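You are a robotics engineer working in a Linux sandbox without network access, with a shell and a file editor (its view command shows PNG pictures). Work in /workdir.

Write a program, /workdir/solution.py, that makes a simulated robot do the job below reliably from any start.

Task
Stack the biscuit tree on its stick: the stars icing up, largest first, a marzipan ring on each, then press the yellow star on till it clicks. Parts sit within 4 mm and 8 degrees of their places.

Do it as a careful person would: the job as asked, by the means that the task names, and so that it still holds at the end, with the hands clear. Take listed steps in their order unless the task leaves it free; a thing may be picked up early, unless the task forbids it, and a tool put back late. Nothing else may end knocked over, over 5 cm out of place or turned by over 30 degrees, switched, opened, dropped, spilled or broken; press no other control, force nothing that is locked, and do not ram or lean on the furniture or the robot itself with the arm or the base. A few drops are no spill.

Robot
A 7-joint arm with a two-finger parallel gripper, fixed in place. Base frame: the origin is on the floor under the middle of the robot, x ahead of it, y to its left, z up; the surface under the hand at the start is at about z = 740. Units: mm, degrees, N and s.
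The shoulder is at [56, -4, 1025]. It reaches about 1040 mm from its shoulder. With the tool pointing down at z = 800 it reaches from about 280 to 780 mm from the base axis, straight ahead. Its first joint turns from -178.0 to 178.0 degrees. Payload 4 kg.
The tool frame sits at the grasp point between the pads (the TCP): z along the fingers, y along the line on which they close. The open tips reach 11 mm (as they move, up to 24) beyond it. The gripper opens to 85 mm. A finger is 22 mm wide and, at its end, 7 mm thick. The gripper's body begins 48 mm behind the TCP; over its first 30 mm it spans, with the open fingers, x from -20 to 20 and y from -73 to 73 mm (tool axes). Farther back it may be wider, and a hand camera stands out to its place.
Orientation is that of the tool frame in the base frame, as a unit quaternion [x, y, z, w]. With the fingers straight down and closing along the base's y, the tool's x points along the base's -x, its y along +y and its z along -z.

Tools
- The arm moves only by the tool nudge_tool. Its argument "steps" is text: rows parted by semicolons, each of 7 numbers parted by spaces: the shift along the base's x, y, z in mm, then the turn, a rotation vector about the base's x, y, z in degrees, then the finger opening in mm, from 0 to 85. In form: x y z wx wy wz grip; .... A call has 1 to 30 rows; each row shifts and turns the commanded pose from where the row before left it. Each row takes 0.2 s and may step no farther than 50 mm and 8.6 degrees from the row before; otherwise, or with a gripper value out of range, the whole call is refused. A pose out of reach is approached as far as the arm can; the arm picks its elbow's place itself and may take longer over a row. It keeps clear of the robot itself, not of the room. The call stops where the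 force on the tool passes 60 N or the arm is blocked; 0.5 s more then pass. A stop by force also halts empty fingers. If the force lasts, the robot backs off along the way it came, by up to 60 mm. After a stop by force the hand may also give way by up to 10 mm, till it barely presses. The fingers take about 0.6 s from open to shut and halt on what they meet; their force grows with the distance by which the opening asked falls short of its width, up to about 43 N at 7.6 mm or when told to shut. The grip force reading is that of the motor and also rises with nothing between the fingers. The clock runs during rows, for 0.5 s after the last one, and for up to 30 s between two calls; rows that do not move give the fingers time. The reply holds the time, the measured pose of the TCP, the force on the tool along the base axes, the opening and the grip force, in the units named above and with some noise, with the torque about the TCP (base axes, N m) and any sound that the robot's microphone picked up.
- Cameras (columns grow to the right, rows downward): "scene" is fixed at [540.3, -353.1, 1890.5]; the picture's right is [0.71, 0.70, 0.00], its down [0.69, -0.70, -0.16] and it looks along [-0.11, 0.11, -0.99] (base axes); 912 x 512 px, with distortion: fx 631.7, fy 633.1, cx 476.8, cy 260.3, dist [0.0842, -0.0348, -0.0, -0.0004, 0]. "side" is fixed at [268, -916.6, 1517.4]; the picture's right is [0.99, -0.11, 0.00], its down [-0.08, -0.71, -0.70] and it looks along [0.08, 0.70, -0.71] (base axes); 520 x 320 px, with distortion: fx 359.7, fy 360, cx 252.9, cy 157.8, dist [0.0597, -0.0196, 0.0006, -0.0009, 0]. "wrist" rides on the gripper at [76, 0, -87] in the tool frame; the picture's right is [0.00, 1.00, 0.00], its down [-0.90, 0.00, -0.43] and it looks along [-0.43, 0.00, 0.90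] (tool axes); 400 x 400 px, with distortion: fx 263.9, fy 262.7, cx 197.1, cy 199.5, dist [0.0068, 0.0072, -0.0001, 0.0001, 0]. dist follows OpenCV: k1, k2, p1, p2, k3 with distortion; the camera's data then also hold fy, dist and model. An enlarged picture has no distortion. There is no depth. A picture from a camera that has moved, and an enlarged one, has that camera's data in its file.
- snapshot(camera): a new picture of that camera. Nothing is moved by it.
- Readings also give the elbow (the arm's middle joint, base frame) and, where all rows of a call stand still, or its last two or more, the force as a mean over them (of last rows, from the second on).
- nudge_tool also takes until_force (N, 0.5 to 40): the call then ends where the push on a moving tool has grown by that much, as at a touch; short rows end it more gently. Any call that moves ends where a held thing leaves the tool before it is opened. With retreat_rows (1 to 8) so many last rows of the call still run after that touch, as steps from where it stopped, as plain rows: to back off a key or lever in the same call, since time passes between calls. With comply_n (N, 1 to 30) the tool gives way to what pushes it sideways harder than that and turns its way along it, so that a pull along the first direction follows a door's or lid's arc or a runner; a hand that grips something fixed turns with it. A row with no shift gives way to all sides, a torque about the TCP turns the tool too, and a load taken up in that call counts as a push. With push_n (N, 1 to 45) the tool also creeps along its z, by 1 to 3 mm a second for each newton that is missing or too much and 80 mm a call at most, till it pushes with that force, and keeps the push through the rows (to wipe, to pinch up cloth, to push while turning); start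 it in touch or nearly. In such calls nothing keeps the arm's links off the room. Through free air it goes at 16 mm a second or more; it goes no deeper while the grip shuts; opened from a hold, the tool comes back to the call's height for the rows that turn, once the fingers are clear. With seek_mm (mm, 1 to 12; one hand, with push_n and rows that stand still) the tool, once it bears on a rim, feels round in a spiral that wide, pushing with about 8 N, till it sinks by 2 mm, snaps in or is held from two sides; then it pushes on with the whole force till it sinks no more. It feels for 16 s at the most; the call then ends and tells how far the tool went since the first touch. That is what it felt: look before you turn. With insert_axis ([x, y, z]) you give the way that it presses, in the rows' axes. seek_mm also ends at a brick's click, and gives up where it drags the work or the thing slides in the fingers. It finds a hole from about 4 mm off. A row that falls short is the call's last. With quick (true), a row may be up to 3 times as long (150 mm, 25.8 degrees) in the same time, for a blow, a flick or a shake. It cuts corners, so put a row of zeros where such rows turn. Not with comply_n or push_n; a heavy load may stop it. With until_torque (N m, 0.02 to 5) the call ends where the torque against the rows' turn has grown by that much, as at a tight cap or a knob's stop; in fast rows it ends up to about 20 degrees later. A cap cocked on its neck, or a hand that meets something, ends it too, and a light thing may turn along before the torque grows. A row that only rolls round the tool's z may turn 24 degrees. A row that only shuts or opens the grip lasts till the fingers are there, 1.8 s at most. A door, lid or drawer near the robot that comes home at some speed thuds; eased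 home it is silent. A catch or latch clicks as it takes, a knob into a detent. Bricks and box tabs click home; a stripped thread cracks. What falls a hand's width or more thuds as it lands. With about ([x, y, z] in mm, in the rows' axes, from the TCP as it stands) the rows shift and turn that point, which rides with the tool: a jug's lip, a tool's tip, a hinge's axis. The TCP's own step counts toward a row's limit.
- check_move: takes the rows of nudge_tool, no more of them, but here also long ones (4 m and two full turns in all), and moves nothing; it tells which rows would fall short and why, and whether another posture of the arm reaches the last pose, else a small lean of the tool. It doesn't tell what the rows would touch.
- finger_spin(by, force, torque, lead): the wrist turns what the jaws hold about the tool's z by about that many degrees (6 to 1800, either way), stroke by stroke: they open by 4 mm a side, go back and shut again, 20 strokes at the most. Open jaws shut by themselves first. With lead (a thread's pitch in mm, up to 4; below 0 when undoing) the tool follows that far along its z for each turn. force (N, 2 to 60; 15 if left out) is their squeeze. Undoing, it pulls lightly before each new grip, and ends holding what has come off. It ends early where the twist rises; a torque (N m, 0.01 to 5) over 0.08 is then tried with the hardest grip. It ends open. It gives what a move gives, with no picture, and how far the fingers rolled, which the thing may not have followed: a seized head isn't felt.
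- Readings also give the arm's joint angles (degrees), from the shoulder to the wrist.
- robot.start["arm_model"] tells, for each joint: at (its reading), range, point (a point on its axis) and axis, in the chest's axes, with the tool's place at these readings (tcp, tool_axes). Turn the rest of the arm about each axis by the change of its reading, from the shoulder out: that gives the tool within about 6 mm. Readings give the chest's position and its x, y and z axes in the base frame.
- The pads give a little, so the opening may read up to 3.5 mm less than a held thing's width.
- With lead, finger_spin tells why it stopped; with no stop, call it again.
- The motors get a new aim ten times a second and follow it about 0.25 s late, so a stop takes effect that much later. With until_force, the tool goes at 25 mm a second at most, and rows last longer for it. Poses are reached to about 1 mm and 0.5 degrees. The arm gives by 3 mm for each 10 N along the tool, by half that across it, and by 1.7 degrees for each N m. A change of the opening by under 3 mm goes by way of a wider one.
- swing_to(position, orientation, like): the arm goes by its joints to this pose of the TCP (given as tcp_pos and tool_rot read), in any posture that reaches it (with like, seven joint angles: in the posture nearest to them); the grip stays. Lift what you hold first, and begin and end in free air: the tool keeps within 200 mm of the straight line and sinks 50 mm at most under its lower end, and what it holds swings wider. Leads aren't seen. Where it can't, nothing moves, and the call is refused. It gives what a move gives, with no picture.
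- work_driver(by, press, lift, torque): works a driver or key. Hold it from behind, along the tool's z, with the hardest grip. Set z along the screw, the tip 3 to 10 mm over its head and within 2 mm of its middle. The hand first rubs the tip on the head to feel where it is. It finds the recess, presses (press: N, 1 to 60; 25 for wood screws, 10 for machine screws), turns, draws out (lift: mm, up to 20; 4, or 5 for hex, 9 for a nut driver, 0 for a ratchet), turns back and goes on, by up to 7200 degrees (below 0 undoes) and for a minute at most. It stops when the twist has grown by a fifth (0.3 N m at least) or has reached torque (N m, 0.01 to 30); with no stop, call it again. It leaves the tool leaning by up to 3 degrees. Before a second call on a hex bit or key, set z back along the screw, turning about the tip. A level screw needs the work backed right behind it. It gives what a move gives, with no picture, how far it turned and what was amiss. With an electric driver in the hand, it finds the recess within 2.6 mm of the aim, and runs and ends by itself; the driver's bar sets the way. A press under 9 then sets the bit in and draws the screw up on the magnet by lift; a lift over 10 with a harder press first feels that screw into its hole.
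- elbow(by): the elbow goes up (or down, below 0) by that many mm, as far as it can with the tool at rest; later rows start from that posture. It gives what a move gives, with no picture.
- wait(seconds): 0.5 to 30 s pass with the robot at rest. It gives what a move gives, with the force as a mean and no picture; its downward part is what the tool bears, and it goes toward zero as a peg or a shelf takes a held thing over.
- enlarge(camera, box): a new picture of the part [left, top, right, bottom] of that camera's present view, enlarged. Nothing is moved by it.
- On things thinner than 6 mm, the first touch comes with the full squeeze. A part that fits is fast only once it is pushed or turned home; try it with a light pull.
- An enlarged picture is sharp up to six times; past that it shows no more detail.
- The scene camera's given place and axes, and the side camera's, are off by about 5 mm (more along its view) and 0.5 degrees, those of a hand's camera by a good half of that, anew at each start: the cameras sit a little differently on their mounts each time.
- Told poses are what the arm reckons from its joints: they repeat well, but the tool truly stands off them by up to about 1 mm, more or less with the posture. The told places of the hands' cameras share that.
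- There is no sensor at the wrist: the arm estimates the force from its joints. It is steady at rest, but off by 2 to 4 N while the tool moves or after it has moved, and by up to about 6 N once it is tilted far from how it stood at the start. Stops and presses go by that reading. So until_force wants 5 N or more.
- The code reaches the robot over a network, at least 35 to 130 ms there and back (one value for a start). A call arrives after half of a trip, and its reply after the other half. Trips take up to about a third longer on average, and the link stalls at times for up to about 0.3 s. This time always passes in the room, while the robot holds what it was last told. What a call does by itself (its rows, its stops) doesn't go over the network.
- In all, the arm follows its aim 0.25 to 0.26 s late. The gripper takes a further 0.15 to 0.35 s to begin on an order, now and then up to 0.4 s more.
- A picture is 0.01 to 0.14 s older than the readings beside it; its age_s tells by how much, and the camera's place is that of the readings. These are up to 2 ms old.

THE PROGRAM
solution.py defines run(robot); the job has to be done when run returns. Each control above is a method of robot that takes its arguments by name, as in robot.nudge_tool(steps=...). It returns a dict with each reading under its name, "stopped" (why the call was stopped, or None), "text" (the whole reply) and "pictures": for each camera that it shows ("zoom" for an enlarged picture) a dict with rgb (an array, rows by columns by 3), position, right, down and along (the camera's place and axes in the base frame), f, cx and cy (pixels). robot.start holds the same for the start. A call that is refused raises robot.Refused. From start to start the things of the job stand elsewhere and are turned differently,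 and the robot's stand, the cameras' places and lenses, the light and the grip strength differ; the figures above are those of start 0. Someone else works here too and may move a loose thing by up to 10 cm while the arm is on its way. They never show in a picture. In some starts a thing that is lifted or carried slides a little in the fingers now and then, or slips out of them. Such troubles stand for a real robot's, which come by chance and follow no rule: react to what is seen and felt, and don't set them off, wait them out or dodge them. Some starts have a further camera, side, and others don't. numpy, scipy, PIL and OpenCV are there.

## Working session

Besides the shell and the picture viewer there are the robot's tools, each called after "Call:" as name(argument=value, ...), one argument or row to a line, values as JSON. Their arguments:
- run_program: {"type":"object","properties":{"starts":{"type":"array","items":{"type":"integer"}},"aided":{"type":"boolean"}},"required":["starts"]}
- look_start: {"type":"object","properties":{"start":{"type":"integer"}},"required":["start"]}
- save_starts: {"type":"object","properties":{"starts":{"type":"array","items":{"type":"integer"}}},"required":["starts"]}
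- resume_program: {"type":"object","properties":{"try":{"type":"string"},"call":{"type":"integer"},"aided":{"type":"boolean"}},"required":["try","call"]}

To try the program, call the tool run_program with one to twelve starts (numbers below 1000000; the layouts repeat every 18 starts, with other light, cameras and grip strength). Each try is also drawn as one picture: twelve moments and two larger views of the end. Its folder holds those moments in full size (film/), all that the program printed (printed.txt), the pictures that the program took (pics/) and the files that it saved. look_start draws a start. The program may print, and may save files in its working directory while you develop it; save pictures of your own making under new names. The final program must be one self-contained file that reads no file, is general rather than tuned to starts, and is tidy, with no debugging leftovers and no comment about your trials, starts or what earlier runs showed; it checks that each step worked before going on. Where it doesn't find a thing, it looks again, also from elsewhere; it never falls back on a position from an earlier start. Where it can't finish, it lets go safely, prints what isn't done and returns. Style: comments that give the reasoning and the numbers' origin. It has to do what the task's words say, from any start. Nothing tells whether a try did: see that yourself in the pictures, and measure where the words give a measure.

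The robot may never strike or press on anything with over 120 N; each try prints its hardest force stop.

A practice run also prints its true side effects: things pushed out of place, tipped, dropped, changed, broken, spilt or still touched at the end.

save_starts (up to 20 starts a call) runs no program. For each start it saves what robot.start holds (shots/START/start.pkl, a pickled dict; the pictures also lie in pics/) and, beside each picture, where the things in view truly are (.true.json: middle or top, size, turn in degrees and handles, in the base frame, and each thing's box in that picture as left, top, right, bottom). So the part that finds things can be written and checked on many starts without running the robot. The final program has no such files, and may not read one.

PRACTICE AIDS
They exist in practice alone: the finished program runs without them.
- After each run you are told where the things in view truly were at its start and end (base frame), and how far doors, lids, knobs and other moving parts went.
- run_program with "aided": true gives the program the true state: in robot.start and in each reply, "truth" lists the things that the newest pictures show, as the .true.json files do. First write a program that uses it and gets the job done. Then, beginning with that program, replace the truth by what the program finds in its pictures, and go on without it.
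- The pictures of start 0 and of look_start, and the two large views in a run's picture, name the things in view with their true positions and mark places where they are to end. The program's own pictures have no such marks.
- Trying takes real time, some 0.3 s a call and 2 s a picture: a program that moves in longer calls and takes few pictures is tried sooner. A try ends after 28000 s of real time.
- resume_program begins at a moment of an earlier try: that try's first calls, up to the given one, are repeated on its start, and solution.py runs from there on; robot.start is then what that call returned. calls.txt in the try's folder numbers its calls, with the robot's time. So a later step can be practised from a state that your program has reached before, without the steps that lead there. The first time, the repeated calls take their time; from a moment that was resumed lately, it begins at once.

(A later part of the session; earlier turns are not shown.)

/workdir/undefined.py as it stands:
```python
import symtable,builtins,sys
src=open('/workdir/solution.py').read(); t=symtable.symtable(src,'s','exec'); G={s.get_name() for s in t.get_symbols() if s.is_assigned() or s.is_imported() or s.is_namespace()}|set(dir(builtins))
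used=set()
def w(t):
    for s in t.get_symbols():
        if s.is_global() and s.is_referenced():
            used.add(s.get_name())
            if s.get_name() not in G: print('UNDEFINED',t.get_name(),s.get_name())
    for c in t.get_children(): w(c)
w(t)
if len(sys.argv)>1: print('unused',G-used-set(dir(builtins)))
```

```bash
cd /workdir && cat src/f_job.py
```

```text
# ---------------------------------------------------------------------------------------------- the job
# The fingers' force grows evenly with how far short of a part's width they are told to close, once the pads
# have given, but it comes out up to 5 N harder than reckoned. Biscuits crack at about 21 N and marzipan keeps a
# dent from 7 N on, so the grip is raised stroke by stroke, and only till it is enough.
PAD_GIVE, FULL_SQUEEZE = 1.3, 7.6
RING_SHORTFALLS = (1.6, 2.0, 2.4, 2.8, 3.3)     # a ring is so soft that these give 2 to 5 N with any gripper
SWING_HEIGHT = COUNTER + STICK_TOP + 80         # a swing may sink by 50 mm, and the fingertips hang 24 mm lower

# The hand's heading (from outward) and lean, the tip's distance, and how far right and down it is in the picture.
CALIBRATION_VIEWS = ((-50, 25, 300, 0, 0), (-50, 30, 160, 0, 0), (-100, 15, 160, 0.5, -0.2), (-100, 15, 160, -0.5, -0.2),
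                     (180, 10, 160, 0, -0.5), (100, 15, 160, 0.5, -0.2), (100, 15, 160, -0.5, -0.2),
                     (50, 30, 160, 0, 0), (50, 0, 300, 0, 0))


class Job:
    def __init__(self, robot):
        self.robot, self.hand, self.room = robot, Hand(robot), Room()
        picture = robot.start["pictures"]["scene"]
        self.scene, self.scene_cast = View(picture, told_camera(picture)), (0, 0)
        self.aligned = False                     # whether the scene camera sees the stick's tip where it is known to be
        self.hold = None                         # the tool's pose in the frame of the part that it carries
        self.lead = np.zeros(3)                  # how far beside a place the arm is to be aimed
        self.misses = 0                          # how often the part whose turn it is has missed the stick
        self.clicked = False

    # ------------------------------------------------------------------ getting about
    def rise(self):
        """Go up clear of the stick."""
        self.hand.through([drawn_in(self.hand.aim.moved(UP * max(0, SWING_HEIGHT - self.hand.aim.p[2])))], step=40)

    def swing(self, goals):
        """Swing to the first of these poses that the arm finds a way to. Failing that, go there row by row."""
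        self.rise()
        for goal in goals:
            try:
                return self.hand.swing(goal)
            except self.robot.Refused:
                continue
        if self.room.tip is None or not goals:
            raise Mishap("the arm finds no way there")
        return self.go(goals[0])

    def go(self, goal, part=None):
        """Take the hand, and the part in it, over everything to a pose."""
        held = self.hold.inv()(lathe([(part.size / 2, -part.height / 2), (0, -part.height / 2)], 12)) if part else np.zeros((0, 3))
        self.hand.move(*self.room.route(self.hand.aim, goal, self.hand.reading["grip_width"], held))

    def look_down_at(self, point, turned=0):
        """Bring the camera over a place, as steeply as the arm allows; turned asks for another side."""
        now, options = joints_for(self.hand.aim), []
        outward = unit((point - SHOULDER) * [1, 1, 0])
        for slant in (0, 10, -10, 20, 30):
            for azimuth in range(0, 360, 20):
                R = turn(np.cross(outward, UP) * slant) @ leaning(azimuth, -25.5)
                goal = looking_at(point, R, 0)
                goal = looking_at(point, R, (SWING_HEIGHT - goal.p[2]) / np.cos(np.radians(slant)))
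                wanted = np.r_[now[:6], wrap(turned) if turned else now[6] / 2]
                options.append((strain(goal) + abs(slant) / 8 + travel(joints_for(goal), wanted), goal))
        self.swing([goal for cost, goal in sorted(options, key=lambda option: option[0])[:12] if cost < np.inf])

    # ------------------------------------------------------------------ surveying
    def overview(self, points=None):
        """The scene camera's picture, or its part around these points enlarged, less what the arm hides."""
        if points is None:
            picture = self.robot.snapshot(camera="scene")["pictures"]["scene"]
        else:
            picture = self.robot.enlarge(camera="scene", box=self.scene.box(points))["pictures"]["zoom"]
        view = View(picture, self.scene.camera, self.scene_cast)
        view.hide(arm_pieces(self.hand.measured(), self.hand.reading["elbow"], self.hand.reading["grip_width"]))
        return view

    def hides(self, tool, points, opening=FULL_OPEN):
        """The share of these points that the arm would hide from the scene camera."""
        q = joints_for(tool)
        elbow = SHOULDER + UPPER_ARM * (rz(q[0]) @ ry(q[1]))[:, 2]
        return self.scene.lookup(self.scene.paint(arm_pieces(tool, elbow, opening)), self.scene.project(points)).mean()

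    def park(self, around):
        """Put the arm where it hides least of the counter around a place, and of the place itself."""
        grid, options = level_grid(around, 480, 20).reshape(-1, 3), []
        grid = grid[(norm(grid - around) < 480) & (grid[:, :2] @ unit(around[:2]) > 250)]
        for side in range(-75, 76, 25):
            heading = bearing(around) + side
            goal = Pose(leaning(heading + 180, 0), rz(heading) @ [400, 0, SWING_HEIGHT + 40])
            options.append((self.hides(goal, grid) + self.hides(goal, ball(around + 90 * UP, 100)) + abs(side) / 3000, goal))
        self.swing([goal for _, goal in sorted(options, key=lambda option: option[0])])

    def follow_stand(self):
        self.room.follow_stand(self.overview(ball(self.room.stand(), BASE_RADIUS + 120)), 0.6)

    def find_stand(self):
        """Where the stand roughly is: from the scene camera, else from the hand camera on a sweep."""
        for heading in (None, 0, -45, 45, -90, 90):
            if heading is not None:
                self.look_down_at(rz(heading) @ [560, 0, COUNTER])
            for look in (self.overview, self.hand.look):
                stand = find_stand(look())
                if stand is not None:
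                    return stand
        raise Mishap("the stand is nowhere to be seen")

    def calibrate(self, stand):
        """Find the hand camera's true mount, and the stick's tip, from views of that tip from all round."""
        hand, nominal = self.hand, Pose(CAMERA_R, CAMERA_P)
        rough, stick, sights = stand + STICK_TOP * UP, stick_shape(45), []
        self.room.tip = rough

        def misses(x):
            # The mount is off by about 3 mm and 0.3 degrees. Anew in each view, the arm is off by 0.4 mm
            # and the outline is swollen by half a pixel.
            mount, each = nominal @ Pose(turn(x[3:6]), x[:3]), x[9:].reshape(-1, 4)
            errors = [x[:3] / 3, x[3:6] / 0.35, x[6:9] / [15, 15, 0.6], (each / [0.4, 0.4, 0.4, 0.5]).ravel()]
            for (view, edges), own in zip(sights, each):
                uv = view.project(stick[0][1][0] + rough + x[6:9] + own[:3], view.tool @ mount)
                errors.append((off_outline(uv, edges) - own[3]) * np.sqrt(30 / len(edges)))
            return np.concatenate(errors)

        outward = bearing(stand - SHOULDER)
        for side, lean, *place in CALIBRATION_VIEWS:
            goals = [looking_at(self.room.tip, leaning(outward + side, lean - less), *place) for less in (0, 10, 20)]
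            goal = min(goals, key=lambda goal: strain(goal) > 2)
            if strain(goal) == np.inf:
                continue
            self.go(goal)
            view = hand.look(ball(self.room.tip - 8 * UP, 28))
            found, edges = find_tip(view, self.room.tip, spread(5, 0.4), 45)
            if found:
                sights.append((view, edges))
                x = least_squares(misses, np.zeros(9 + 4 * len(sights)), loss="soft_l1", f_scale=2).x
                hand.mount, self.room.tip = nominal @ Pose(turn(x[3:6]), x[:3]), rough + x[6:9]
        if len(sights) < 5:
            raise Mishap("the stick's tip can't be made out")

    def survey(self):
        self.park(self.room.stand())
        self.take_stock(self.overview())

    def take_stock(self, view):
        for board in find_boards(view, self.room.stand()):
            if all(norm(board.p - known.p) > 15 for known in self.room.boards):
                self.room.boards = [known for known in self.room.boards if norm(board.p - known.p) > 150] + [board]
        self.room.note(view)

    def stand_from_above(self, near):
        """The Fit of the stand's base in the scene camera's picture, with the arm out of the way."""
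        self.park(near)
        self.scene_cast = np.add(self.scene_cast, self.overview().grey_cast(near))
        view = self.overview(ball(near, BASE_RADIUS + 120))
        return fit(view, BASE_SHAPE, Pose(p=near), spread([60, 60, 8], 0.1), 110, slack=8)

    def align_scene(self, base):
        """Shift and tip the scene camera so that it sees the stand's base and tip just where the hand found them."""
        room = self.room
        self.scene.camera = self.scene.camera.moved(room.stand() - base.p)
        found, _ = find_tip(self.overview(ball(room.tip, 50)), room.tip, spread([4, 4, 0.1], 0.1), 60)
        if found and found.match > 0.6 and norm(found.pose.p - room.tip) < 6:
            middle = room.stand() + BASE_HEIGHT * UP
            R = tipping(found.pose.p - middle, UP)
            self.scene.camera, self.aligned = Pose(R, middle - R @ middle) @ self.scene.camera, True

    def prepare(self):
        stand = self.find_stand()
        before = self.stand_from_above(stand)
        self.look_down_at(stand)
        view = self.hand.look()
        self.hand.cast = np.add(self.hand.cast, view.grey_cast(stand))
        close = find_stand(view)
        self.calibrate(stand if close is None else close)
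        after = self.stand_from_above(stand)
        if norm((after.pose.p - before.pose.p)[:2]) > 2:
            raise Mishap("the stand was moved while it was measured")
        if after.match > 0.5:
            self.align_scene(after.pose)
        view = self.overview()
        self.room.clutter = find_clutter(view, self.room.stand())
        self.take_stock(view)

    def inspect(self, thing):
        """Look at a thing from above. Returns its Fit, or None if it isn't there or isn't what it seemed."""
        room = self.room
        self.look_down_at(thing.p, 100 * thing.failures)
        view = self.hand.look()
        room.boards = [fit_board(view, board, 6)[0] for board in room.boards]
        room.note(view)
        if thing not in room.things:
            return None
        view = self.hand.look(ball(thing.p, thing.part.size / 2 + 24))
        result = measure(view, thing, room)
        if result is None:
            thing.failures += 1
            return None
        thing.part, found = result
        thing.checked, thing.strength = True, 1.0
        pose, cov = self.settled(thing.part, found, view)
        thing.p, thing.top = pose.p, 2 * pose.p[2] - lowest(thing.part, pose)
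        return Fit(pose, cov, found.match)

    def likeliest(self, part):
        """The known thing that is most likely this part and has given least trouble."""
        def doubt(thing):
            if thing.part.kind != part.kind or thing.checked and thing.part.size != part.size:
                return np.inf
            return (abs(thing.part.size - part.size) / 11 + thing.failures / (1 + thing.checked) + 2 * (1 - thing.strength)
                    + 0.7 * thing.awkward + norm(thing.p - self.room.tip) / 1000)
        thing = min(self.room.things, key=doubt, default=None)
        return thing, doubt(thing) if thing else np.inf

    def find(self, part):
        """The part as (Thing, Fit). Where it isn't known, survey anew, then sweep the counter with the hand camera."""
        outward = bearing(self.room.tip)
        sweep = [rz(outward + side) @ [radius, 0, COUNTER]
                 for radius, sides in ((450, (-60, -20, 20, 60)), (780, (50, 25, 0, -25, -50))) for side in sides]
        for patience, place in enumerate([None] + sweep + [None]):
            for _ in range(12):
                thing, doubt = self.likeliest(part)
                if doubt > 2 + patience / 2:
                    break
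                found = self.inspect(thing)
                if found and thing.part.size == part.size:
                    self.room.missing = None
                    return thing, found
            self.room.missing = part
            if place is None:
                self.survey()
            else:
                self.look_down_at(place)
                self.room.note(self.hand.look())
        raise Mishap("it is nowhere to be seen")

    # ------------------------------------------------------------------ taking a part
    def settled(self, part, found, view):
        """A picture tells distance worst. So slide a part along the line of sight till it rests on something."""
        pose, cov = found.pose, found.cov + spread([2, 2, 1.5], 2)
        axis = pose.R[:, 2] * np.sign(pose.R[2, 2])
        if angle_between(axis, UP) < 4:
            pose, cov = Pose(tipping(axis, UP) @ pose.R, pose.p), spread([1.2, 1.2, 0.7], [1, 1, 4])
        for floor in self.room.floors(view, pose.p) + [COUNTER, COUNTER + BOARD[2]]:
            if abs(lowest(part, pose) - floor) < 7:
                return resting(view, part, pose.R, pose.p, floor), cov
        return pose, cov + spread([0, 0, 6], 0)

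    def squeeze(self, thing, width):
        """Close on the part. Short strokes of the fingers overshoot most, so each try starts from well apart."""
        hand, part = self.hand, thing.part
        if part.kind == "star":
            # Held by its edge, the largest star sags at under 13 N; that goes down with the square of the size.
            enough = np.interp(part.size, [75, 108], [8, 14 + min(thing.failures, 4) / 2])
            shortfalls = PAD_GIVE + FULL_SQUEEZE * np.arange(max(8, enough - 3), enough + 8, 1.5) / hand.strength
        else:
            enough, shortfalls = (1.2, RING_SHORTFALLS) if part == RING else (8, [TOPPER_PLATE])
        for short in shortfalls:
            force = hand.grip(width - short)
            if abs(hand.reading["grip_width"] + 1 - width) > 4.5:
                break
            if force > enough:
                return
            hand.grip(width + FINGER_ROOM)
        raise Mishap("the fingers didn't close on it properly")

    def reach_for(self, thing, found):
        """Plan a grasp, go over it and measure the part again from there. Returns the Grasp and the part's pose."""
        hand, part = self.hand, thing.part
        pose, cov, _ = found
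        for _ in range(3):
            plan = plan_grasp(self.room, thing, pose)
            if part == RING and not thing.awkward and (plan is None or plan[0].cost > 20):
                thing.awkward = True             # it gets easier as its neighbours go and the tree grows
                return None
            if plan is None:
                raise Mishap("the hand has no room to take it")
            grasp, pose = plan
            planned = pose @ grasp.hold
            hand.opening = FULL_OPEN             # wide open, the fingers are out of the camera's way
< truncated lines 276-363 >
...h its middle at p and its heading as it is."""
        R = self.hand.aim.R @ self.hold.R.T
        return Pose(tipping(R[:, 2], UP) @ R, p) @ self.hold

    def check_hold(self, part):
        if not can_seat(self.room, part, self.hold, self.hand.reading["grip_width"]):
            raise Mishap("it is held so that it can't go down the stick")

    def carry(self, part, high):
        """Bring the part level to high, turned so that the arm can lower it and the scene camera sees it."""
        now, width = joints_for(self.hand.aim), self.hand.reading["grip_width"]
        rim, options = high + lathe([(part.size / 2 + 3, 0)]), []
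        for cost, yaw, joints in placings(self.room, self.hold, width, self.room.seat(part), high):
            tool = Pose(rz(yaw), high) @ self.hold
            options.append((cost + travel(now, joints) + 6 * ramp(self.hides(tool, rim, width), 0.4, 0.9), tool))
        if not options:
            raise Mishap("the arm can't put it there the way it is held")
        self.go(min(options, key=lambda option: option[0])[1], part)

    def over_tip(self, part):
        """Hold the part over the stick, high enough to see both. Returns where its middle is as it meets the tip."""
        hand, room = self.hand, self.room
        self.follow_stand()
        for _ in range(5):
            self.check_hold(part)
            hover = room.tip + UP * (part.height / 2 + 0.35 * part.size + 6)
            self.carry(part, hover)
            # Measured in one picture, the part and the tip share the errors of the camera and the arm.
            view = self.sight(part)
            view.hide([(view.tool @ self.hold.inv())(piece) for piece in shape_of(part)[-1][1]])
            found, _ = find_tip(view, room.tip, spread(0.8, 0.1), min(40, room.bare()))
            if found and norm(found.pose.p - room.tip) < 2:
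                tip = found.pose.p
            else:
                self.follow_stand()
                tip = room.tip
            if norm(turn_of(self.level_hold(hover).R @ hand.aim.R.T)) < 8 and norm((tip - hover)[:2]) < 4:
                return tip + UP * part.height / 2
        raise Mishap("it doesn't keep still over the stick")

    def away(self):
        """The level direction from the hand camera to the held part."""
        return unit((self.held() - self.hand.aim(CAMERA_P)) * [1, 1, 0])

    def aim_from_above(self, part, aim):
        """What the hand camera judges worst, the held part's distance, the scene camera sees to 0.3 mm."""
        if part == TOPPER:                       # the fingers hide the yellow star, and its socket guides it
            return aim
        away = self.away()
        aim = aim + 0.75 * away                  # by so much the hand camera overrates that distance as a rule
        if not self.aligned:
            return aim
        seen = self.hand.measured() @ self.hold.inv()
        view = self.overview(ball(seen.p, 62))
        found = refit(view, part, seen, spread([2, 2, 0.2], 0.5), 0, slack=3)
        shown = view.shows(view.project(seen(lathe([(0.4 * part.size, 0)])))).mean()
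        change = (self.room.tip + seen.p - found.pose.p - aim) * [1, 1, 0]
        if found.match < 0.65 or shown < 0.35 or norm(change) > 2.5:
            return aim
        # The hand camera is good to 0.2 mm across its view and 0.45 mm along it; the two count accordingly.
        return aim + 0.3 * change + 0.4 * away * (change @ away)

    def steer(self, goal):
        """Lower the held part, level, till its middle is at a place. Returns whether the arm felt nothing.

        The arm stops up to 1 mm beside its aim, and much alike in moves that follow each other."""
        free = self.hand.through([self.level_hold(goal + self.lead)], step=5, until_force=7)
        self.lead = np.clip(self.lead + (goal - self.held()) * [1, 1, 0] / 3, -1, 1)
        return free

    def sinks(self, part, goal):
        """Lower the part to a place. Returns whether it went freely, and the picture that tells so.

        A part that is held up gives in the fingers long before the arm feels anything."""
        before, free, view = self.hold, self.steer(goal), self.sight(part)
        change = before @ self.hold.inv()
        # The tip's cone tilts a ring by up to 15 degrees as it guides it; a ring that has missed tilts by over 25.
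        return free and change.p[2] < 0.8 and angle_between(change.R[:, 2], UP) < (16 if part == RING else 7), view

    def enter(self, part):
        """Put the part's hole, which has 0.8 mm of play, over the stick's tip. Returns where it was aimed."""
        for _ in range(6):
            start, self.lead = self.over_tip(part), np.zeros(3)
            self.steer(start + 6 * UP)
            self.sight(part)
            self.check_hold(part)
            farther = (0, 0, 1, -1, 0, 2, -2)[self.misses % 7]           # after two misses, try nearer and farther
            start = self.aim_from_above(part, start) + farther * self.away()
            for height in (2.5, -1):
                self.steer(start + height * UP)
            if self.sinks(part, start - 5.5 * UP)[0]:                    # 2.5 mm past the tip's cone
                return start
            self.misses += 1
            self.hand.move(self.hand.aim.moved(20 * UP), step=6)
        raise Mishap("it doesn't go on the stick")

    def towards_stick(self, view, point):
        """The step across the view from a point to the stick, as told by the piece of stick above it."""
        length, across = min(self.room.tip[2] - point[2], 45), np.cross(UP, self.away())
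        if length < 7:
            return np.zeros(3)
        found = fit(view, stick_shape(length), Pose(p=point + length * UP), spread([1, 1, 0.3], 0.1), 0)
        step = (found.pose.p - point) @ across
        return across * step * (found.match > 0.55 and abs(step) < 1.5)

    def ease_down(self, part, aim, end):
        """A gripped star cracks if the stick bears on it with a few newtons, so centre it anew after each stride."""
        stride, setbacks = 6, 0
        while self.held()[2] - stride > end + 4:
            self.check_hold(part)
            aim = np.r_[aim[:2], self.held()[2] - stride]
            free, view = self.sinks(part, aim)
            stride, setbacks = min(stride + 4, 16) if free else 3, setbacks + (not free)
            if setbacks > 3:
                raise Mishap("it rubs on the stick")
            aim = aim + 0.6 * self.towards_stick(view, aim + UP * part.height / 2)
        self.steer(np.r_[aim[:2], end])

    def thread(self, part):
        hand = self.hand
        aim = self.enter(part)
        end = self.room.seat(part)[2] + 1 + overhang(part, self.hold, hand.reading["grip_width"])
        if part == RING:                         # the stick levels a ring, and the hand follows its lower face
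            tool = hand.aim.moved((hand.aim.R @ self.hold.R[2]) * [-1, -1, 0] * part.height / 2)
            hand.through([tool.moved(-2 * UP), tool.moved(UP * (end - self.held()[2]))], step=5, until_force=7)
        else:
            with suppress(Mishap):               # pulling it back would crack it; let go, it slides to its seat
                self.ease_down(part, aim, end)
        self.let_go()

    def press_on(self):
        hand = self.hand
        self.enter(TOPPER)
        home = hand.aim.moved(UP * (self.room.seat(TOPPER)[2] - self.held()[2]))
        # The arm gives, so each millimetre that it is sent too deep adds 1.5 to 3 N.
        for depth in (0, 4, 8, 12):
            hand.through([home.moved(-depth * UP)], step=3)
            self.clicked = "snap" in hand.reading["text"] or "click" in hand.reading["text"]
            if self.clicked:
                hand.through([home.moved(-5 * UP)], step=3)
                hand.through([Pose(home.R, [*home.p[:2], hand.measured().p[2]])], step=3)
                return self.let_go()
        raise Mishap("it didn't click")

    def let_go(self):
        self.hand.grip(self.hand.reading["grip_width"] + FINGER_ROOM)
        self.hold = None
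        self.hand.through([self.hand.aim.moved(30 * approach(self.hand.aim))], step=10)

    def sees_seated(self, part):
        """Whether the camera, from where it is, sees the part on its seat: within 4 mm and 8 degrees, right way up."""
        seat = self.room.seat(part)
        view = self.hand.look(ball(seat, part.size / 2 + 12))
        if part != TOPPER:
            view.hide([self.room.tip + stick_shape(self.room.bare() - part.height)[0][1][0] * [1.3, 1.3, 1]])
        yaws = {"ring": [0], "star": range(0, 60, 10), "topper": range(0, 180, 20)}[part.kind]
        best = best_of(refit(view, part, Pose(rz(yaw), seat), spread([1, 1, 2], [2, 2, 10]), 0) for yaw in yaws)
        return best.match > 0.55 and norm(best.pose.p - seat) < 4 and angle_between(best.pose.R[:, 2], UP) < 8

    def is_seated(self, part):
        """Look at the part's seat from up to two sides, measuring first where the stick now stands."""
        hand, room, tried = self.hand, self.room, []
        hand.opening = FULL_OPEN
        for _ in range(2):
            self.follow_stand()
            goals = {side: looking_at((room.seat(part) + room.tip) / 2, leaning(side, 20), 200 + room.bare() / 2)
                     for side in range(0, 360, 20) if all(abs(wrap(side - other)) > 70 for other in tried)}
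            tried.append(min(goals, key=lambda side: strain(goals[side]) + room.risk(goals[side], FULL_OPEN)
                             + travel(joints_for(hand.aim), joints_for(goals[side]))))
            self.go(goals[tried[-1]])
            if self.sees_seated(part):
                return True
        return False

    # ------------------------------------------------------------------ when something goes wrong
    def layings(self, part):
        """The ways to lay the held part down, as (what it then is, its turn), the most nearly level first.

        A star that is stood on its edge at up to 70 degrees still falls icing up: so an overturned one is righted."""
        for laid, flip in [(part._replace(overturned=False), rx(180))] * part.overturned + [(part, np.eye(3))]:
            steeper = unit(np.cross(flip @ self.hold.R[:, 2], -UP))
            for tilt in range(0, 71, 10):
                yield laid, turn(steeper * tilt) @ flip

    def set_down(self, part):
        """Lay the held part on a free place."""
        hand, room, width = self.hand, self.room, self.hand.reading["grip_width"]
        middle = self.held()
        if norm((middle - room.tip)[:2]) < part.size / 2:
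            hand.move(hand.aim.moved(UP * max(0, room.tip[2] + part.height + 15 - middle[2])), step=8)
        for laid, R in self.layings(part):
            hold = Pose(R) @ self.hold
            height = 0.5 - min(lowest(part, Pose(R)), hold(np.vstack(pad_pieces(width)))[:, 2].min())
            for place in room.free_places(middle)[:80:8]:
                low = place + height * UP
                ways = placings(room, hold, width, low, low + 50 * UP)
                if ways:
                    # Should the part end on its side, it is easiest to take if it lies across the arm's reach.
                    _, yaw, _ = min(ways, key=lambda way: way[0] + travel(joints_for(hand.aim), way[2])
                                    + 5 * abs((rz(way[1]) @ R)[:2, 2] @ unit(place[:2])))
                    tool = Pose(rz(yaw), low) @ hold
                    # A large star may have come to hang. Brought down in an arc about its far point, it still lands flat.
                    span = unit((low - tool.p) * [1, 1, 0]) * part.size * (part in LARGE_STARS)
                    self.go(tool.moved(0.65 * span + max(norm(span), 50) * UP), part)
                    hand.through([tool.moved(0.12 * span + 45 * UP), tool], until_force=7)
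                    room.things.append(Thing(laid, place + UP * part.height / 2, low[2] + height, 1.0))
                    room.things[-1].awkward = True
                    return self.let_go()
        raise Mishap("there is no place to lay it down")

    def free_hand(self, part):
        """Get the hand empty and clear of things. Returns whether a part that it carried is unaccounted for."""
        hand = self.hand
        for _ in range(3):
            if not self.has(part):
                break
            try:
                self.set_down(part)
                return False
            except Mishap as mishap:
                print(f"laying it down: {mishap}")
        else:                                    # as a last resort, straight down to just over whatever is there
            points = hand.aim(hand_points(hand.reading["grip_width"])[0])
            hand.through([hand.aim.moved(UP * min(0, self.room.overlaps(points, [5])[0] + 6))], until_force=7)
        lost = self.hold is not None
        self.let_go()
        return lost

    # ------------------------------------------------------------------ the whole
    def add(self, part):
        """One try at putting the next part on. Returns whether it is seen to be on."""
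        thing, found = self.find(part)
        try:
            plan = self.reach_for(thing, found)
            if plan is None:
                return False
            self.take(thing, *plan)
            if thing.part.overturned:
                self.set_down(thing.part)
                return False
            self.press_on() if part == TOPPER else self.thread(part)
            if self.sees_seated(part):
                return True
        except Mishap as mishap:
            print(f"{name_of(self.room.stacked)}: {mishap}")
            thing.failures += 1
            if not self.free_hand(thing.part):
                return False
        # A part that left the fingers over the stick has slid to its seat. Otherwise it lies somewhere new.
        if self.is_seated(part) and (part != TOPPER or self.clicked):
            return True
        self.room.missing = part
        self.survey()
        return False

    def build(self):
        for tries_left in (2, 1, 0):
            try:
                self.prepare()
                break
            except Mishap:
                if not tries_left:
                    raise
        for part in TREE:
            if not any(self.add(part) for _ in range(12)):
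                raise Mishap("every try failed")
            self.room.stacked, self.misses = self.room.stacked + 1, 0


def name_of(index):
    part = TREE[index]
    return {"star": f"the {part.size:.0f} mm star", "ring": f"ring {index // 2 + 1}", "topper": "the yellow star"}[part.kind]


def run(robot):
    job = Job(robot)
    try:
        job.build()
        print("The tree is stacked, and the yellow star has clicked on.")
    except (Mishap, robot.Refused) as reason:
        job.free_hand(TREE[job.room.stacked])
        print(f"Not on the tree: {', '.join(map(name_of, range(job.room.stacked, len(TREE))))}. Stopped because {reason}.")
    job.rise()
```

```bash
cd /workdir && sed -n 268,368p src/f_job.py
```

```text
            if part == RING and not thing.awkward and (plan is None or plan[0].cost > 20):
                thing.awkward = True             # it gets easier as its neighbours go and the tree grows
                return None
            if plan is None:
                raise Mishap("the hand has no room to take it")
            grasp, pose = plan
            planned = pose @ grasp.hold
            hand.opening = FULL_OPEN             # wide open, the fingers are out of the camera's way
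            # As near as is safe, but high enough not to see a star edge-on.
            height = next((height for height in (45, 75) if part.kind != "star"
                           or abs(unit(planned(CAMERA_P) + height * UP - pose.p) @ pose.R[:, 2]) > 0.35), 105)
            self.go(planned.moved(110 * UP))
            hand.move(planned.moved(height * UP))
            view = hand.look(ball(pose.p, part.size / 2 + 14))
            self.room.hide_before(view, thing)
            found = best_of(refit(view, part, pose, cov, search) for search in (0, 10))
            pose, shift = found.pose, found.pose.p - pose.p
            # Less of the outline has to show if it is just where it was expected.
            if found.match < np.interp(norm(shift), [1, 3], [0.35, 0.5]) or shift @ np.linalg.solve(cov[:3, :3], shift) > 5 ** 2:
                thing.tried.append(planned.R)
                raise Mishap("it is no longer where it was")
            change = planned.inv() @ pose @ grasp.hold
            if norm(change.p) < 5 and norm(turn_of(change.R)) < 4:
                return grasp, pose
        raise Mishap("it doesn't lie still")

    def take(self, thing, grasp, pose):
        hand, tool = self.hand, pose @ grasp.hold
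        thing.tried.append(tool.R)
        hand.grip(grasp.width + FINGER_ROOM)
        tool = tool.moved(UP * max(0, COUNTER + 0.8 - tool(np.vstack(pad_pieces(grasp.width)))[:, 2].min()))
        hand.move(tool.moved(25 * approach(tool)), tool, step=12, until_force=8)
        self.squeeze(thing, grasp.width)
        self.hold = pose.inv() @ hand.measured()
        self.room.things = [other for other in self.room.things if other is not thing and not other.part.overturned]
        hand.move(tool.moved(6 * approach(tool)), tool.moved(40 * UP), step=10)
        if len(thing.tried) < 3 and self.sags(thing.part):
            # Its far point is still near the ground, so going back lays it down as it was.
            hand.through([tool], step=10, until_force=7)
            self.room.things.append(thing)
            self.let_go()
            raise Mishap("it sagged in the fingers")

    def sags(self, part):
        """Whether a large star that was gripped to go on the stick has swung down as it was lifted."""
        gripped = self.hold
        if part not in LARGE_STARS or not can_seat(self.room, part, gripped, self.hand.reading["grip_width"]):
            return False
        try:
            self.sight(part)
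        except Mishap:
            return self.hand.holds()
        return angle_between(gripped.R[2], self.hold.R[2]) > 12

    # ------------------------------------------------------------------ putting it on
    def sight(self, part):
        """Measure anew how the part sits in the fingers. Returns the picture, which also shows the stick's tip."""
        hand = self.hand
        middle = (hand.aim @ self.hold.inv()).p
        near = [ball(self.room.tip - 8 * UP, 14)] if norm(self.room.tip - middle) < 80 else []
        view = hand.look(np.vstack([ball(middle, part.size / 2 + 8)] + near))
        guess = view.tool @ self.hold.inv()
        # The pads square a part; it can only slide down them and swing between them. Of the yellow star they
        # show too little to tell a small swing, but they hold it hard.
        swings = spread(0, 0.3 if part == TOPPER else [1.5, 3, 1.5], view.tool.R)
        best = refit(view, part, guess, spread([1, 1, 2.5], 0) + swings, 0, slack=3.5)
        # Marzipan yields, so the force may fade though a ring is still held.
        if not hand.holds() and (part != RING or best.match <= 0.7):
            raise Mishap("it slipped out of the fingers")
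        for swing in (0, -15, 15, -30, 30, -50, 50, -75, 75):
            if best.match > 0.7:
                break
            swung = view.tool @ Pose(ry(swing), (np.eye(3) - ry(swing)) @ [5, 0, 15]) @ self.hold.inv()
            cov = spread([6, 1.5, 6], [3, 12, 3], view.tool.R) if swing else spread([2, 2, 8], 0) + swings
            found = refit(view, part, swung, cov, 12)
            best = found if found.match > best.match + 0.1 else best
        if best.match < 0.45:
            raise Mishap("it can't be made out in the fingers")
        if part == RING and angle_between(best.pose.R[:, 2], guess.R[:, 2]) < 6:
            best = best._replace(pose=Pose(guess.R, best.pose.p))        # a ring's outline tells its tilt no better
        self.hold = best.pose.inv() @ view.tool
        return view

    def has(self, part):
        """Whether the part is still in the fingers."""
        try:
            return self.hold is not None and (self.hand.holds() or self.sight(part) is not None)
        except Mishap:
            return False

    def held(self):
        """Where the middle of the part in the fingers is."""
        return (self.hand.measured() @ self.hold.inv()).p

    def level_hold(self, p):
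        """The tool's pose that has the held part level, with its middle at p and its heading as it is."""
        R = self.hand.aim.R @ self.hold.R.T
        return Pose(tipping(R[:, 2], UP) @ R, p) @ self.hold

    def check_hold(self, part):
        if not can_seat(self.room, part, self.hold, self.hand.reading["grip_width"]):
```

```bash
cd /workdir && cat x9.py devwrap.py gr.py rq.py build.sh; python3 gr.py '039_*'
```

```text
def _run(R):
    job = Job(R); job.prepare(); hand = job.hand; job.room.stacked = 13
    rings = [t for t in job.room.things if t.part == RING]
    V = ['s13', 's3.2', 's6.5', 'r4', 's50', 'fine', 'two']; k = int(hand.strength * 10) % 7; res = []
    def g(*ws):
        r = R.nudge_tool(steps=';'.join(f'0 0 0 0 0 0 {w:.2f}' for w in ws + ws[-1:] * 4)); hand.reading = r; hand.opening = ws[-1]
        return r['grip_width'], r['grasp_force']
    for thing in rings:
        try:
            found = job.inspect(thing); thing.awkward = True
            if not found: continue
            grasp, pose = job.reach_for(thing, found); tool = pose @ grasp.hold
            hand.grip(35); hand.move(tool.moved(25 * approach(tool)), tool, step=12, until_force=8)
        except Mishap: continue
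        w = 24.1
        for trial in range(4):
            v = V[k % 7]; k += 1; a = w - 1.6
            if v[0] == 's': w0 = g(a + float(v[1:]))[0]; r = g(a)
            elif v == 'r4': w0 = g(a + 12.8)[0]; r = g(a + 9.6, a + 6.4, a + 3.2, a)
            elif v == 'fine': w0 = g(a + 6)[0]; r = g(*(a + np.arange(5.7, -0.01, -0.3)))
            elif v == 'two': g(a + 13); w0 = g(w + 0.6)[0]; r = g(a)
            res.append((v, trial, w, w0, *r)); _p('RES', *res[-1])
            if r[1] < 0.5 or r[0] < 22.3: break
            w = r[0]
        hand.grip(36); hand.move(tool.moved(40 * UP))
    _pk.dump((hand.strength, res), open('g.pkl', 'wb')); _D['views'].clear()


# ======== development wrapper (not part of the final file)
import pickle as _pk, traceback as _tb, time as _time
np.set_printoptions(precision=1, suppress=True, linewidth=220)
_D = dict(truth=None, views=[], n=0, out=open('dev.txt', 'w'), job=None)
def _p(*a):
    j = _D['job']; print('%5.0f #%d' % (j.hand.reading['time'] if j else 0, _D['n']), *a, file=_D['out'], flush=True)
class _Robot:
    def __init__(s, r): s.r = r; s.start = r.start; s.Refused = r.Refused
    def __getattr__(s, name):
        def f(**kw):
            _D['n'] += 1
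            try: r = getattr(s.r, name)(**kw)
            except s.r.Refused as e: _p('REFUSED', name, e); raise
            if r.get('pictures'): _D['truth'] = r.get('truth')
            if 'tcp_pos' in r:
                x = [l for l in r['text'].split('\n') if l.split(':')[0] not in ('time','tcp_pos','tool_rot','force','moment','grip_width','grasp_force','joint angles','elbow','chest position','chest axes',"joints allow a turn about the tool's z of") and 'mean' not in l]
                _p('   .', name[:5], r['tcp_pos'], 'F', r['force'], 'g', r['grip_width'], r['grasp_force'], np.round(r['joint angles']).astype(int), '!!' * bool(x), *x)
            return r
        return f
_vi = View.__init__
def _vinit(s, picture, camera, cast=(0, 0)):
    _vi(s, picture, camera, cast); s._a = (picture, camera, cast); s._fits = []; s._truth = _D['truth']
View.__init__ = _vinit
_fit = fit
def fit(view, shape, guess, cov, search, slack=2.5):
    f = _fit(view, shape, guess, cov, search, slack); view._fits.append((shape, guess, cov, search, slack, f)); return f
_refit = refit
def refit(view, *a, **k):
    f = _refit(view, *a, **k); view._fits[-1] = view._fits[-1][:-1] + (f,); return f
def _keep(cls, name):
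    g = getattr(cls, name)
    def f(s, *a, **k):
        v = g(s, *a, **k); v._name = '%d_%s_%d' % (len(_D['views']), _tb.extract_stack()[-2].name, _D['job'].room.stacked); _D['views'].append(v)
        for o in _D['views'][-6:-5]:
            if 'calib' not in o._name: o.colours = {}; o.rgb = o.redness = o.yellowness = None
        return v
    setattr(cls, name, f)
_keep(Hand, 'look'); _keep(Job, 'overview')
def _tell(v):
    o = [v._name]
    for col in dict.fromkeys(x[0][0][0] for x in v._fits):
        fs = [x for x in v._fits if x[0][0][0] == col]; sh, g, _, _, _, f = max(fs, key=lambda x: x[-1].match)
        o.append('%s n%d m%.2f p%s d%s tilt%.1f' % (col, len(fs), f.match, f.pose.p, f.pose.p - g.p, angle_between(UP, f.pose.R[:, 2] * np.sign(f.pose.R[2, 2]))))
        T = [t for t in v._truth or [] if t['name'][:4] == dict(green='star', cream='marz', stick='tree', wood='star', baked='star', red='tree').get(col, 'suga')]
        if T:
            c = [np.array(t['centre']) + [0, 0, 93 * (col == 'stick') - 94 * (col == 'red')] for t in T]; i = np.argmin(norm(np.array(c) - f.pose.p)); o.append('ERR%s t%d' % (f.pose.p - c[i], T[i]['tilt']))
    return ' '.join(o)
def _trace(name, after):
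    g = getattr(Job, name)
    def f(s, *a, **k):
        try: r = g(s, *a, **k)
        except Mishap as e: _p('MISHAP', name, e, '|', _tell(_D['views'][-1])); raise
        _p(name, after(s, r, *a)); return r
    setattr(Job, name, f)
_last = lambda s, r, *a: _tell(_D['views'][-1])
for _n in ('inspect', 'reach_for', 'take', 'sight', 'over_tip'): _trace(_n, _last)
_trace('sees_seated', lambda s, r, *a: '%s %s' % (r, _tell(_D['views'][-1])))
_trace('calibrate', lambda s, r, *a: '%s %s tip %s\n%s' % (s.hand.mount.p - CAMERA_P, turn_of(CAMERA_R.T @ s.hand.mount.R).round(2).tolist(), s.room.tip, '\n'.join(_tell(v) for v in _D['views'] if 'calib' in v._name)))
_trace('take_stock', lambda s, r, *a: '%d boards %d clutter ' % (len(s.room.boards), len(s.room.clutter)) + ' '.join('%s%d%s%.1f' % (t.part.kind[0], t.part.size, t.p[:2].astype(int), t.strength) for t in s.room.things))
for _n in ('free_hand', 'set_down', 'add', 'ease_down'):
    if hasattr(Job, _n): _trace(_n, lambda s, r, *a: r)
_pg = plan_grasp
def plan_grasp(room, thing, pose, *a):
    r = _pg(room, thing, pose, *a)
    _p('plan', thing.part.kind, thing.part.size, r and 'cost %.1f lean %.0f width %.0f q%s' % (r[0].cost, angle_between(-UP, r[0].hold.R[:, 2]) * -np.sign(r[0].hold.R[2, 0]), r[0].width, joints_for(r[1] @ r[0].hold).round()))
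    return r
_ji = Job.__init__
def _jinit(s, robot): _ji(s, robot); _D['job'] = s
Job.__init__ = _jinit
_run = run
def run(robot):
    t0 = _time.time(); c0 = _time.process_time()
    global print
    _print = print; print = lambda *a, **k: _print(*a, **k) if k else _p('PRINT', *a)
    try: _run(_Robot(robot))
    except Exception: _p(_tb.format_exc()); _print(_tb.format_exc()[-700:])
    P = lambda p: (p.R, p.p)
    _pk.dump([dict(name=v._name, picture=v._a[0], camera=P(v.camera), cast=v._a[2], tool=P(getattr(v, 'tool', Pose())), hidden=np.packbits(v.hidden), truth=v._truth,
                   fits=[(sh, P(g), c, se, sl, P(f.pose), f.match) for sh, g, c, se, sl, f in v._fits]) for v in _D['views']], open('log.pkl', 'wb'))
    _print('stacked', _D['job'].room.stacked, 'real %.0f cpu %.0f' % (_time.time() - t0, _time.process_time() - c0))
def _B(s): a = unit((s.held() - s.hand.aim(CAMERA_P)) * [1, 1, 0]); return np.array([a, np.cross(UP, a), UP])
_f2 = lambda x: '[' + ' '.join('%.2f' % v for v in x) + ']'
_trace('aim_from_above', lambda s, r, part, aim: '%s%d corr%s wristtip%s %s' % (part.kind, part.size, _f2(_B(s) @ (r - aim)), _f2(_B(s) @ (aim - s.room.tip - UP * part.height / 2)), _tell(_D['views'][-1])))
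_trace('align_scene', lambda s, r, b: '%s %s %s' % (s.aligned, s.room.stand() - b.p, _tell(_D['views'][-1])))
_trace('stand_from_above', _last)
_trace('follow_stand', lambda s, r: '%s %s' % (s.room.tip, _tell(_D['views'][-1])))
_sk = Job.sinks
def _sinks(s, part, goal):
    b = s.hold; r = _sk(s, part, goal); c = b @ s.hold.inv(); R = (s.hand.measured() @ b.inv()).R
    _p('sinks', r[0], part.kind + '%d' % part.size, 'z %.1f' % (goal[2] - s.room.tip[2] - part.height / 2), 'slid', _f2(_B(s) @ R @ c.p), 'tilt %.1f' % angle_between(c.R[:, 2], UP), 'off', _f2(_B(s) @ (s.held() - goal)), 'aim', _f2(_B(s) @ (goal - s.room.tip))); return r
Job.sinks = _sinks
_fo = Hand.follow
def _follow(s, path, **k):
    r = _fo(s, path, **k)
    if r and _D['job'] and _D['job'].hold is not None: _p('      lag', _f2(s.aim.p - s.measured().p), _tb.extract_stack()[-4].name, _tb.extract_stack()[-3].name)
    return r
Hand.follow = _follow
import pickle,glob,sys
from collections import defaultdict
G=defaultdict(list)
for f in sorted(glob.glob(f'runs/{sys.argv[1]}/g.pkl')):
    s,res=pickle.load(open(f,'rb'))
    for v,t,w,w0,w1,F in res: G[v].append('%s%.1f/%.1f'%('*'*(t==0),w-w1,F))
for v,L in sorted(G.items()): print(v,' '.join(L))
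import re,glob,sys,numpy as np
from collections import defaultdict
R=[]
for f in sorted(glob.glob(f'runs/{sys.argv[1]}/dev.txt')):
    cur=None; seq=[]; shut=None
    for l in open(f):
        m=re.search(r'plan (\w+) (\S+) cost \S+ lean (\S+)',l)
        if m: cur=m[1]; lean=m[3]; seq=[]
        m=re.search(r'#(\d+) .* g (\S+) (\S+) ',l)
        if m:
            w,F=float(m[2]),float(m[3])
            if cur is None and w<3: shut=F
            seq.append((w,F,'left' in l,m[1]))
        if re.search(r'#\d+ (MISHAP )?take ',l) and cur=='ring':
            k=0
            for i in range(1,len(seq)-1):
                if seq[i-1][0]>33 and seq[i][0]<=33 and seq[i-1][0]<37:
                    j=i
                    while j<len(seq) and seq[j][0]<=33: j+=1
                    R.append((f[5:-8],shut,lean,k,seq[i-1][0],seq[i:j])); k+=1
print(len(R))
for r in R:
    if any(x[1]>5 or x[2] for x in r[5]): print(*r[:5],' '.join('%s/%s%s'%(x[0],x[1],'L'*x[2]) for x in r[5][:4]))
for lo,hi in ((0,20),(20,25),(25,30),(30,40)):
    A=np.array([(r[5][min(1,len(r[5])-1)][:2]) for r in R if lo<r[1]<=hi and r[3]==0])
    print(lo,hi,len(A),'width',np.percentile(A[:,0],[0,10,50,90,100]),'force',np.percentile(A[:,1],[0,10,50,90,100]))
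print()
for lo,hi in ((0,20),(20,26),(26,40)):
  for k in (0,1):
    G=defaultdict(list)
    for r in R:
        if lo<r[1]<=hi and r[3]==k: G[round(r[5][min(1,len(r[5])-1)][0]*3)/3].append(r[5][min(1,len(r[5])-1)][1])
    print(lo,hi,'try',k,' | '.join('%.1f n%d: %s'%(w,len(F),' '.join('%.1f'%x for x in np.percentile(F,[0,25,50,75,100]))) for w,F in sorted(G.items())))
#!/bin/sh
# build.sh [dev]
cat /workdir/src/[a-z]_*.py > /workdir/solution.py
[ "$1" = dev ] && cat /workdir/devwrap.py >> /workdir/solution.py
[ -n "$2" ] && cat /workdir/$2 >> /workdir/solution.py
python3 -m py_compile /workdir/solution.py && wc -l /workdir/solution.py
python3 /workdir/undefined.py
fine *1.0/1.3 3.5/27.8 *1.0/1.5 0.0/5.0 0.5/3.0 1.4/0.0 0.6/4.7 *1.0/0.0 0.0/4.0 0.4/5.2 *1.3/0.6 0.4/6.6 0.4/4.0
r4 3.9/0.0 0.0/6.6 0.4/5.1 0.3/9.3 1.4/0.1 *1.2/0.1 0.2/2.8 *1.0/1.0 0.0/6.3 0.4/4.1 *1.7/0.0
s13 0.4/7.8 1.4/0.1 1.8/0.0 0.0/8.7 *0.9/1.1 1.6/0.1 0.2/4.6 -0.2/5.1 0.2/5.0 0.0/4.7 0.0/4.4 0.4/5.5 0.0/5.3
s3.2 0.0/8.3 *1.0/0.9 *1.0/0.5 *0.9/0.6 3.6/27.8 0.0/4.6 *1.0/2.4 -0.2/4.5 *0.9/2.3 0.0/3.5 0.0/6.1
s50 *1.0/3.0 0.4/8.8 0.0/6.2 *0.9/3.1 *0.9/0.8 *1.4/1.9 *0.4/2.5 0.0/6.0 0.2/4.9 *0.9/2.7 0.0/4.9 0.0/7.2 *0.9/3.3
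s6.5 *1.0/3.4 0.7/4.8 0.3/4.7 0.8/5.2 *0.6/2.7 0.0/3.4 0.0/3.3 0.0/4.2 0.4/3.7 *0.9/3.0 0.0/4.7
two 0.3/4.9 *1.0/2.3 0.7/3.6 0.5/6.9 -11.7/0.0 *0.9/2.0 *1.0/1.0 0.2/6.3 *1.0/1.8 0.0/3.2 0.0/7.3 0.4/4.5 *0.9/1.9 0.0/5.8
```

```bash
cd /workdir && python3 rq.py '03[2367]_*' | tail -22; grep -n "RING" src/a_shapes.py src/d_planning.py | head -30
```

```text
036_start47 17.4 20 1 35.6 22.7/8.3 23.2/2.5L 23.2/2.5 23.2/2.5
036_start47 17.4 -50 2 35.6 22.1/9.3 22.4/1.9L 22.4/1.5
037_start109 32.5 -30 1 35.3 21.7/36.7 23.4/0.0L 22.0/0.0 22.0/0.0
037_start109 32.5 42 0 34.6 22.4/0.1L 22.4/0.2
037_start110 34.1 30 0 35.6 22.1/0.1L 22.1/0.1
037_start110 34.1 30 0 35.6 24.1/5.2 24.1/3.9 24.1/4.2
037_start111 22.6 38 1 35.2 23.1/3.6L 23.1/3.3 23.1/2.9
037_start112 16.8 38 0 34.9 23.0/2.8L 23.0/2.2 23.0/1.8
037_start113 25.5 38 0 35.7 22.8/14.0 25.5/0.1L 22.8/0.0 22.8/0.1
037_start113 25.5 30 0 35.7 22.8/0.0L 22.8/0.0
037_start116 16.8 30 0 34.3 22.4/19.0 23.1/0.9L 23.1/1.0
0 20 84 width [22.7 22.8 23.2 23.6 23.8] force [0.   0.83 1.5  2.3  2.6 ]
20 25 50 width [22.1 22.8 23.2 23.5 23.7] force [0.1 0.8 1.7 2.8 3.2]
25 30 75 width [22.4 22.7 23.1 23.6 25.5] force [0.   0.5  1.8  3.16 3.9 ]
30 40 44 width [22.1 22.8 23.1 23.2 24.1] force [0.1  0.93 2.6  3.37 4.9 ]

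0 20 try 0 22.7 n18: 0.0 0.8 1.1 1.3 1.7 | 23.0 n11: 0.1 0.7 1.0 1.3 2.2 | 23.3 n42: 0.8 1.3 1.6 2.1 2.6 | 23.7 n13: 1.2 1.8 2.2 2.3 2.6
0 20 try 1 22.3 n6: 1.2 1.3 1.4 1.6 1.7 | 22.7 n12: 1.2 1.3 1.4 1.8 3.4 | 23.0 n7: 1.0 1.1 1.5 2.0 2.3 | 23.3 n1: 2.5 2.5 2.5 2.5 2.5
20 26 try 0 22.0 n1: 0.1 0.1 0.1 0.1 0.1 | 22.7 n16: 0.0 0.8 1.1 1.3 2.1 | 23.0 n6: 0.6 1.2 1.5 2.5 2.9 | 23.3 n34: 0.8 1.7 2.2 2.7 3.5 | 23.7 n6: 2.3 2.5 2.7 2.7 2.7 | 25.3 n1: 0.1 0.1 0.1 0.1 0.1
20 26 try 1 22.0 n4: 0.1 0.1 0.2 0.6 1.3 | 22.3 n3: 1.9 2.0 2.1 2.1 2.1 | 22.7 n5: 1.3 1.3 1.8 1.8 2.6 | 23.0 n3: 1.7 1.9 2.0 2.6 3.3
26 40 try 0 22.0 n1: 0.1 0.1 0.1 0.1 0.1 | 22.3 n5: 0.0 0.0 0.2 1.1 2.1 | 22.7 n21: 0.1 0.5 0.9 1.3 2.6 | 23.0 n33: 0.0 1.2 1.9 2.8 3.8 | 23.3 n36: 1.2 1.9 2.5 3.2 4.9 | 23.7 n8: 1.2 2.3 2.6 2.8 3.2 | 24.0 n1: 3.9 3.9 3.9 3.9 3.9
26 40 try 1 22.0 n2: 0.1 0.4 0.8 1.1 1.4 | 22.3 n17: 0.0 1.8 2.0 2.3 3.2 | 22.7 n9: 0.5 1.5 2.4 2.7 2.9 | 23.0 n1: 3.0 3.0 3.0 3.0 3.0 | 23.3 n1: 0.0 0.0 0.0 0.0 0.0
src/a_shapes.py:27:RING_SIZE, RING_THICK = 24.0, 12.0
src/a_shapes.py:40:RING = Part("ring", RING_SIZE, RING_THICK)
src/a_shapes.py:44:TREE = [part for star in STARS for part in (star, RING)] + [TOPPER]
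src/d_planning.py:116:                 if radius > RING_SIZE / 2 and norm((view.on_level(view.project(p), top) - self.tip)[:2]) < radius]
src/d_planning.py:209:            if self.stacked and norm(tree - view.project(seen.p)).min() < keep_off * view.scale(self.seat(RING)):
src/d_planning.py:270:        yield grasp_at([ahead, 0, -4.8], 0, lean, RING_SIZE, abs(lean - 28) / 25)
src/d_planning.py:272:    yield grasp_at([-5, 0, -7], 0, 46, RING_SIZE, 5)
src/d_planning.py:293:    if part == RING:
```

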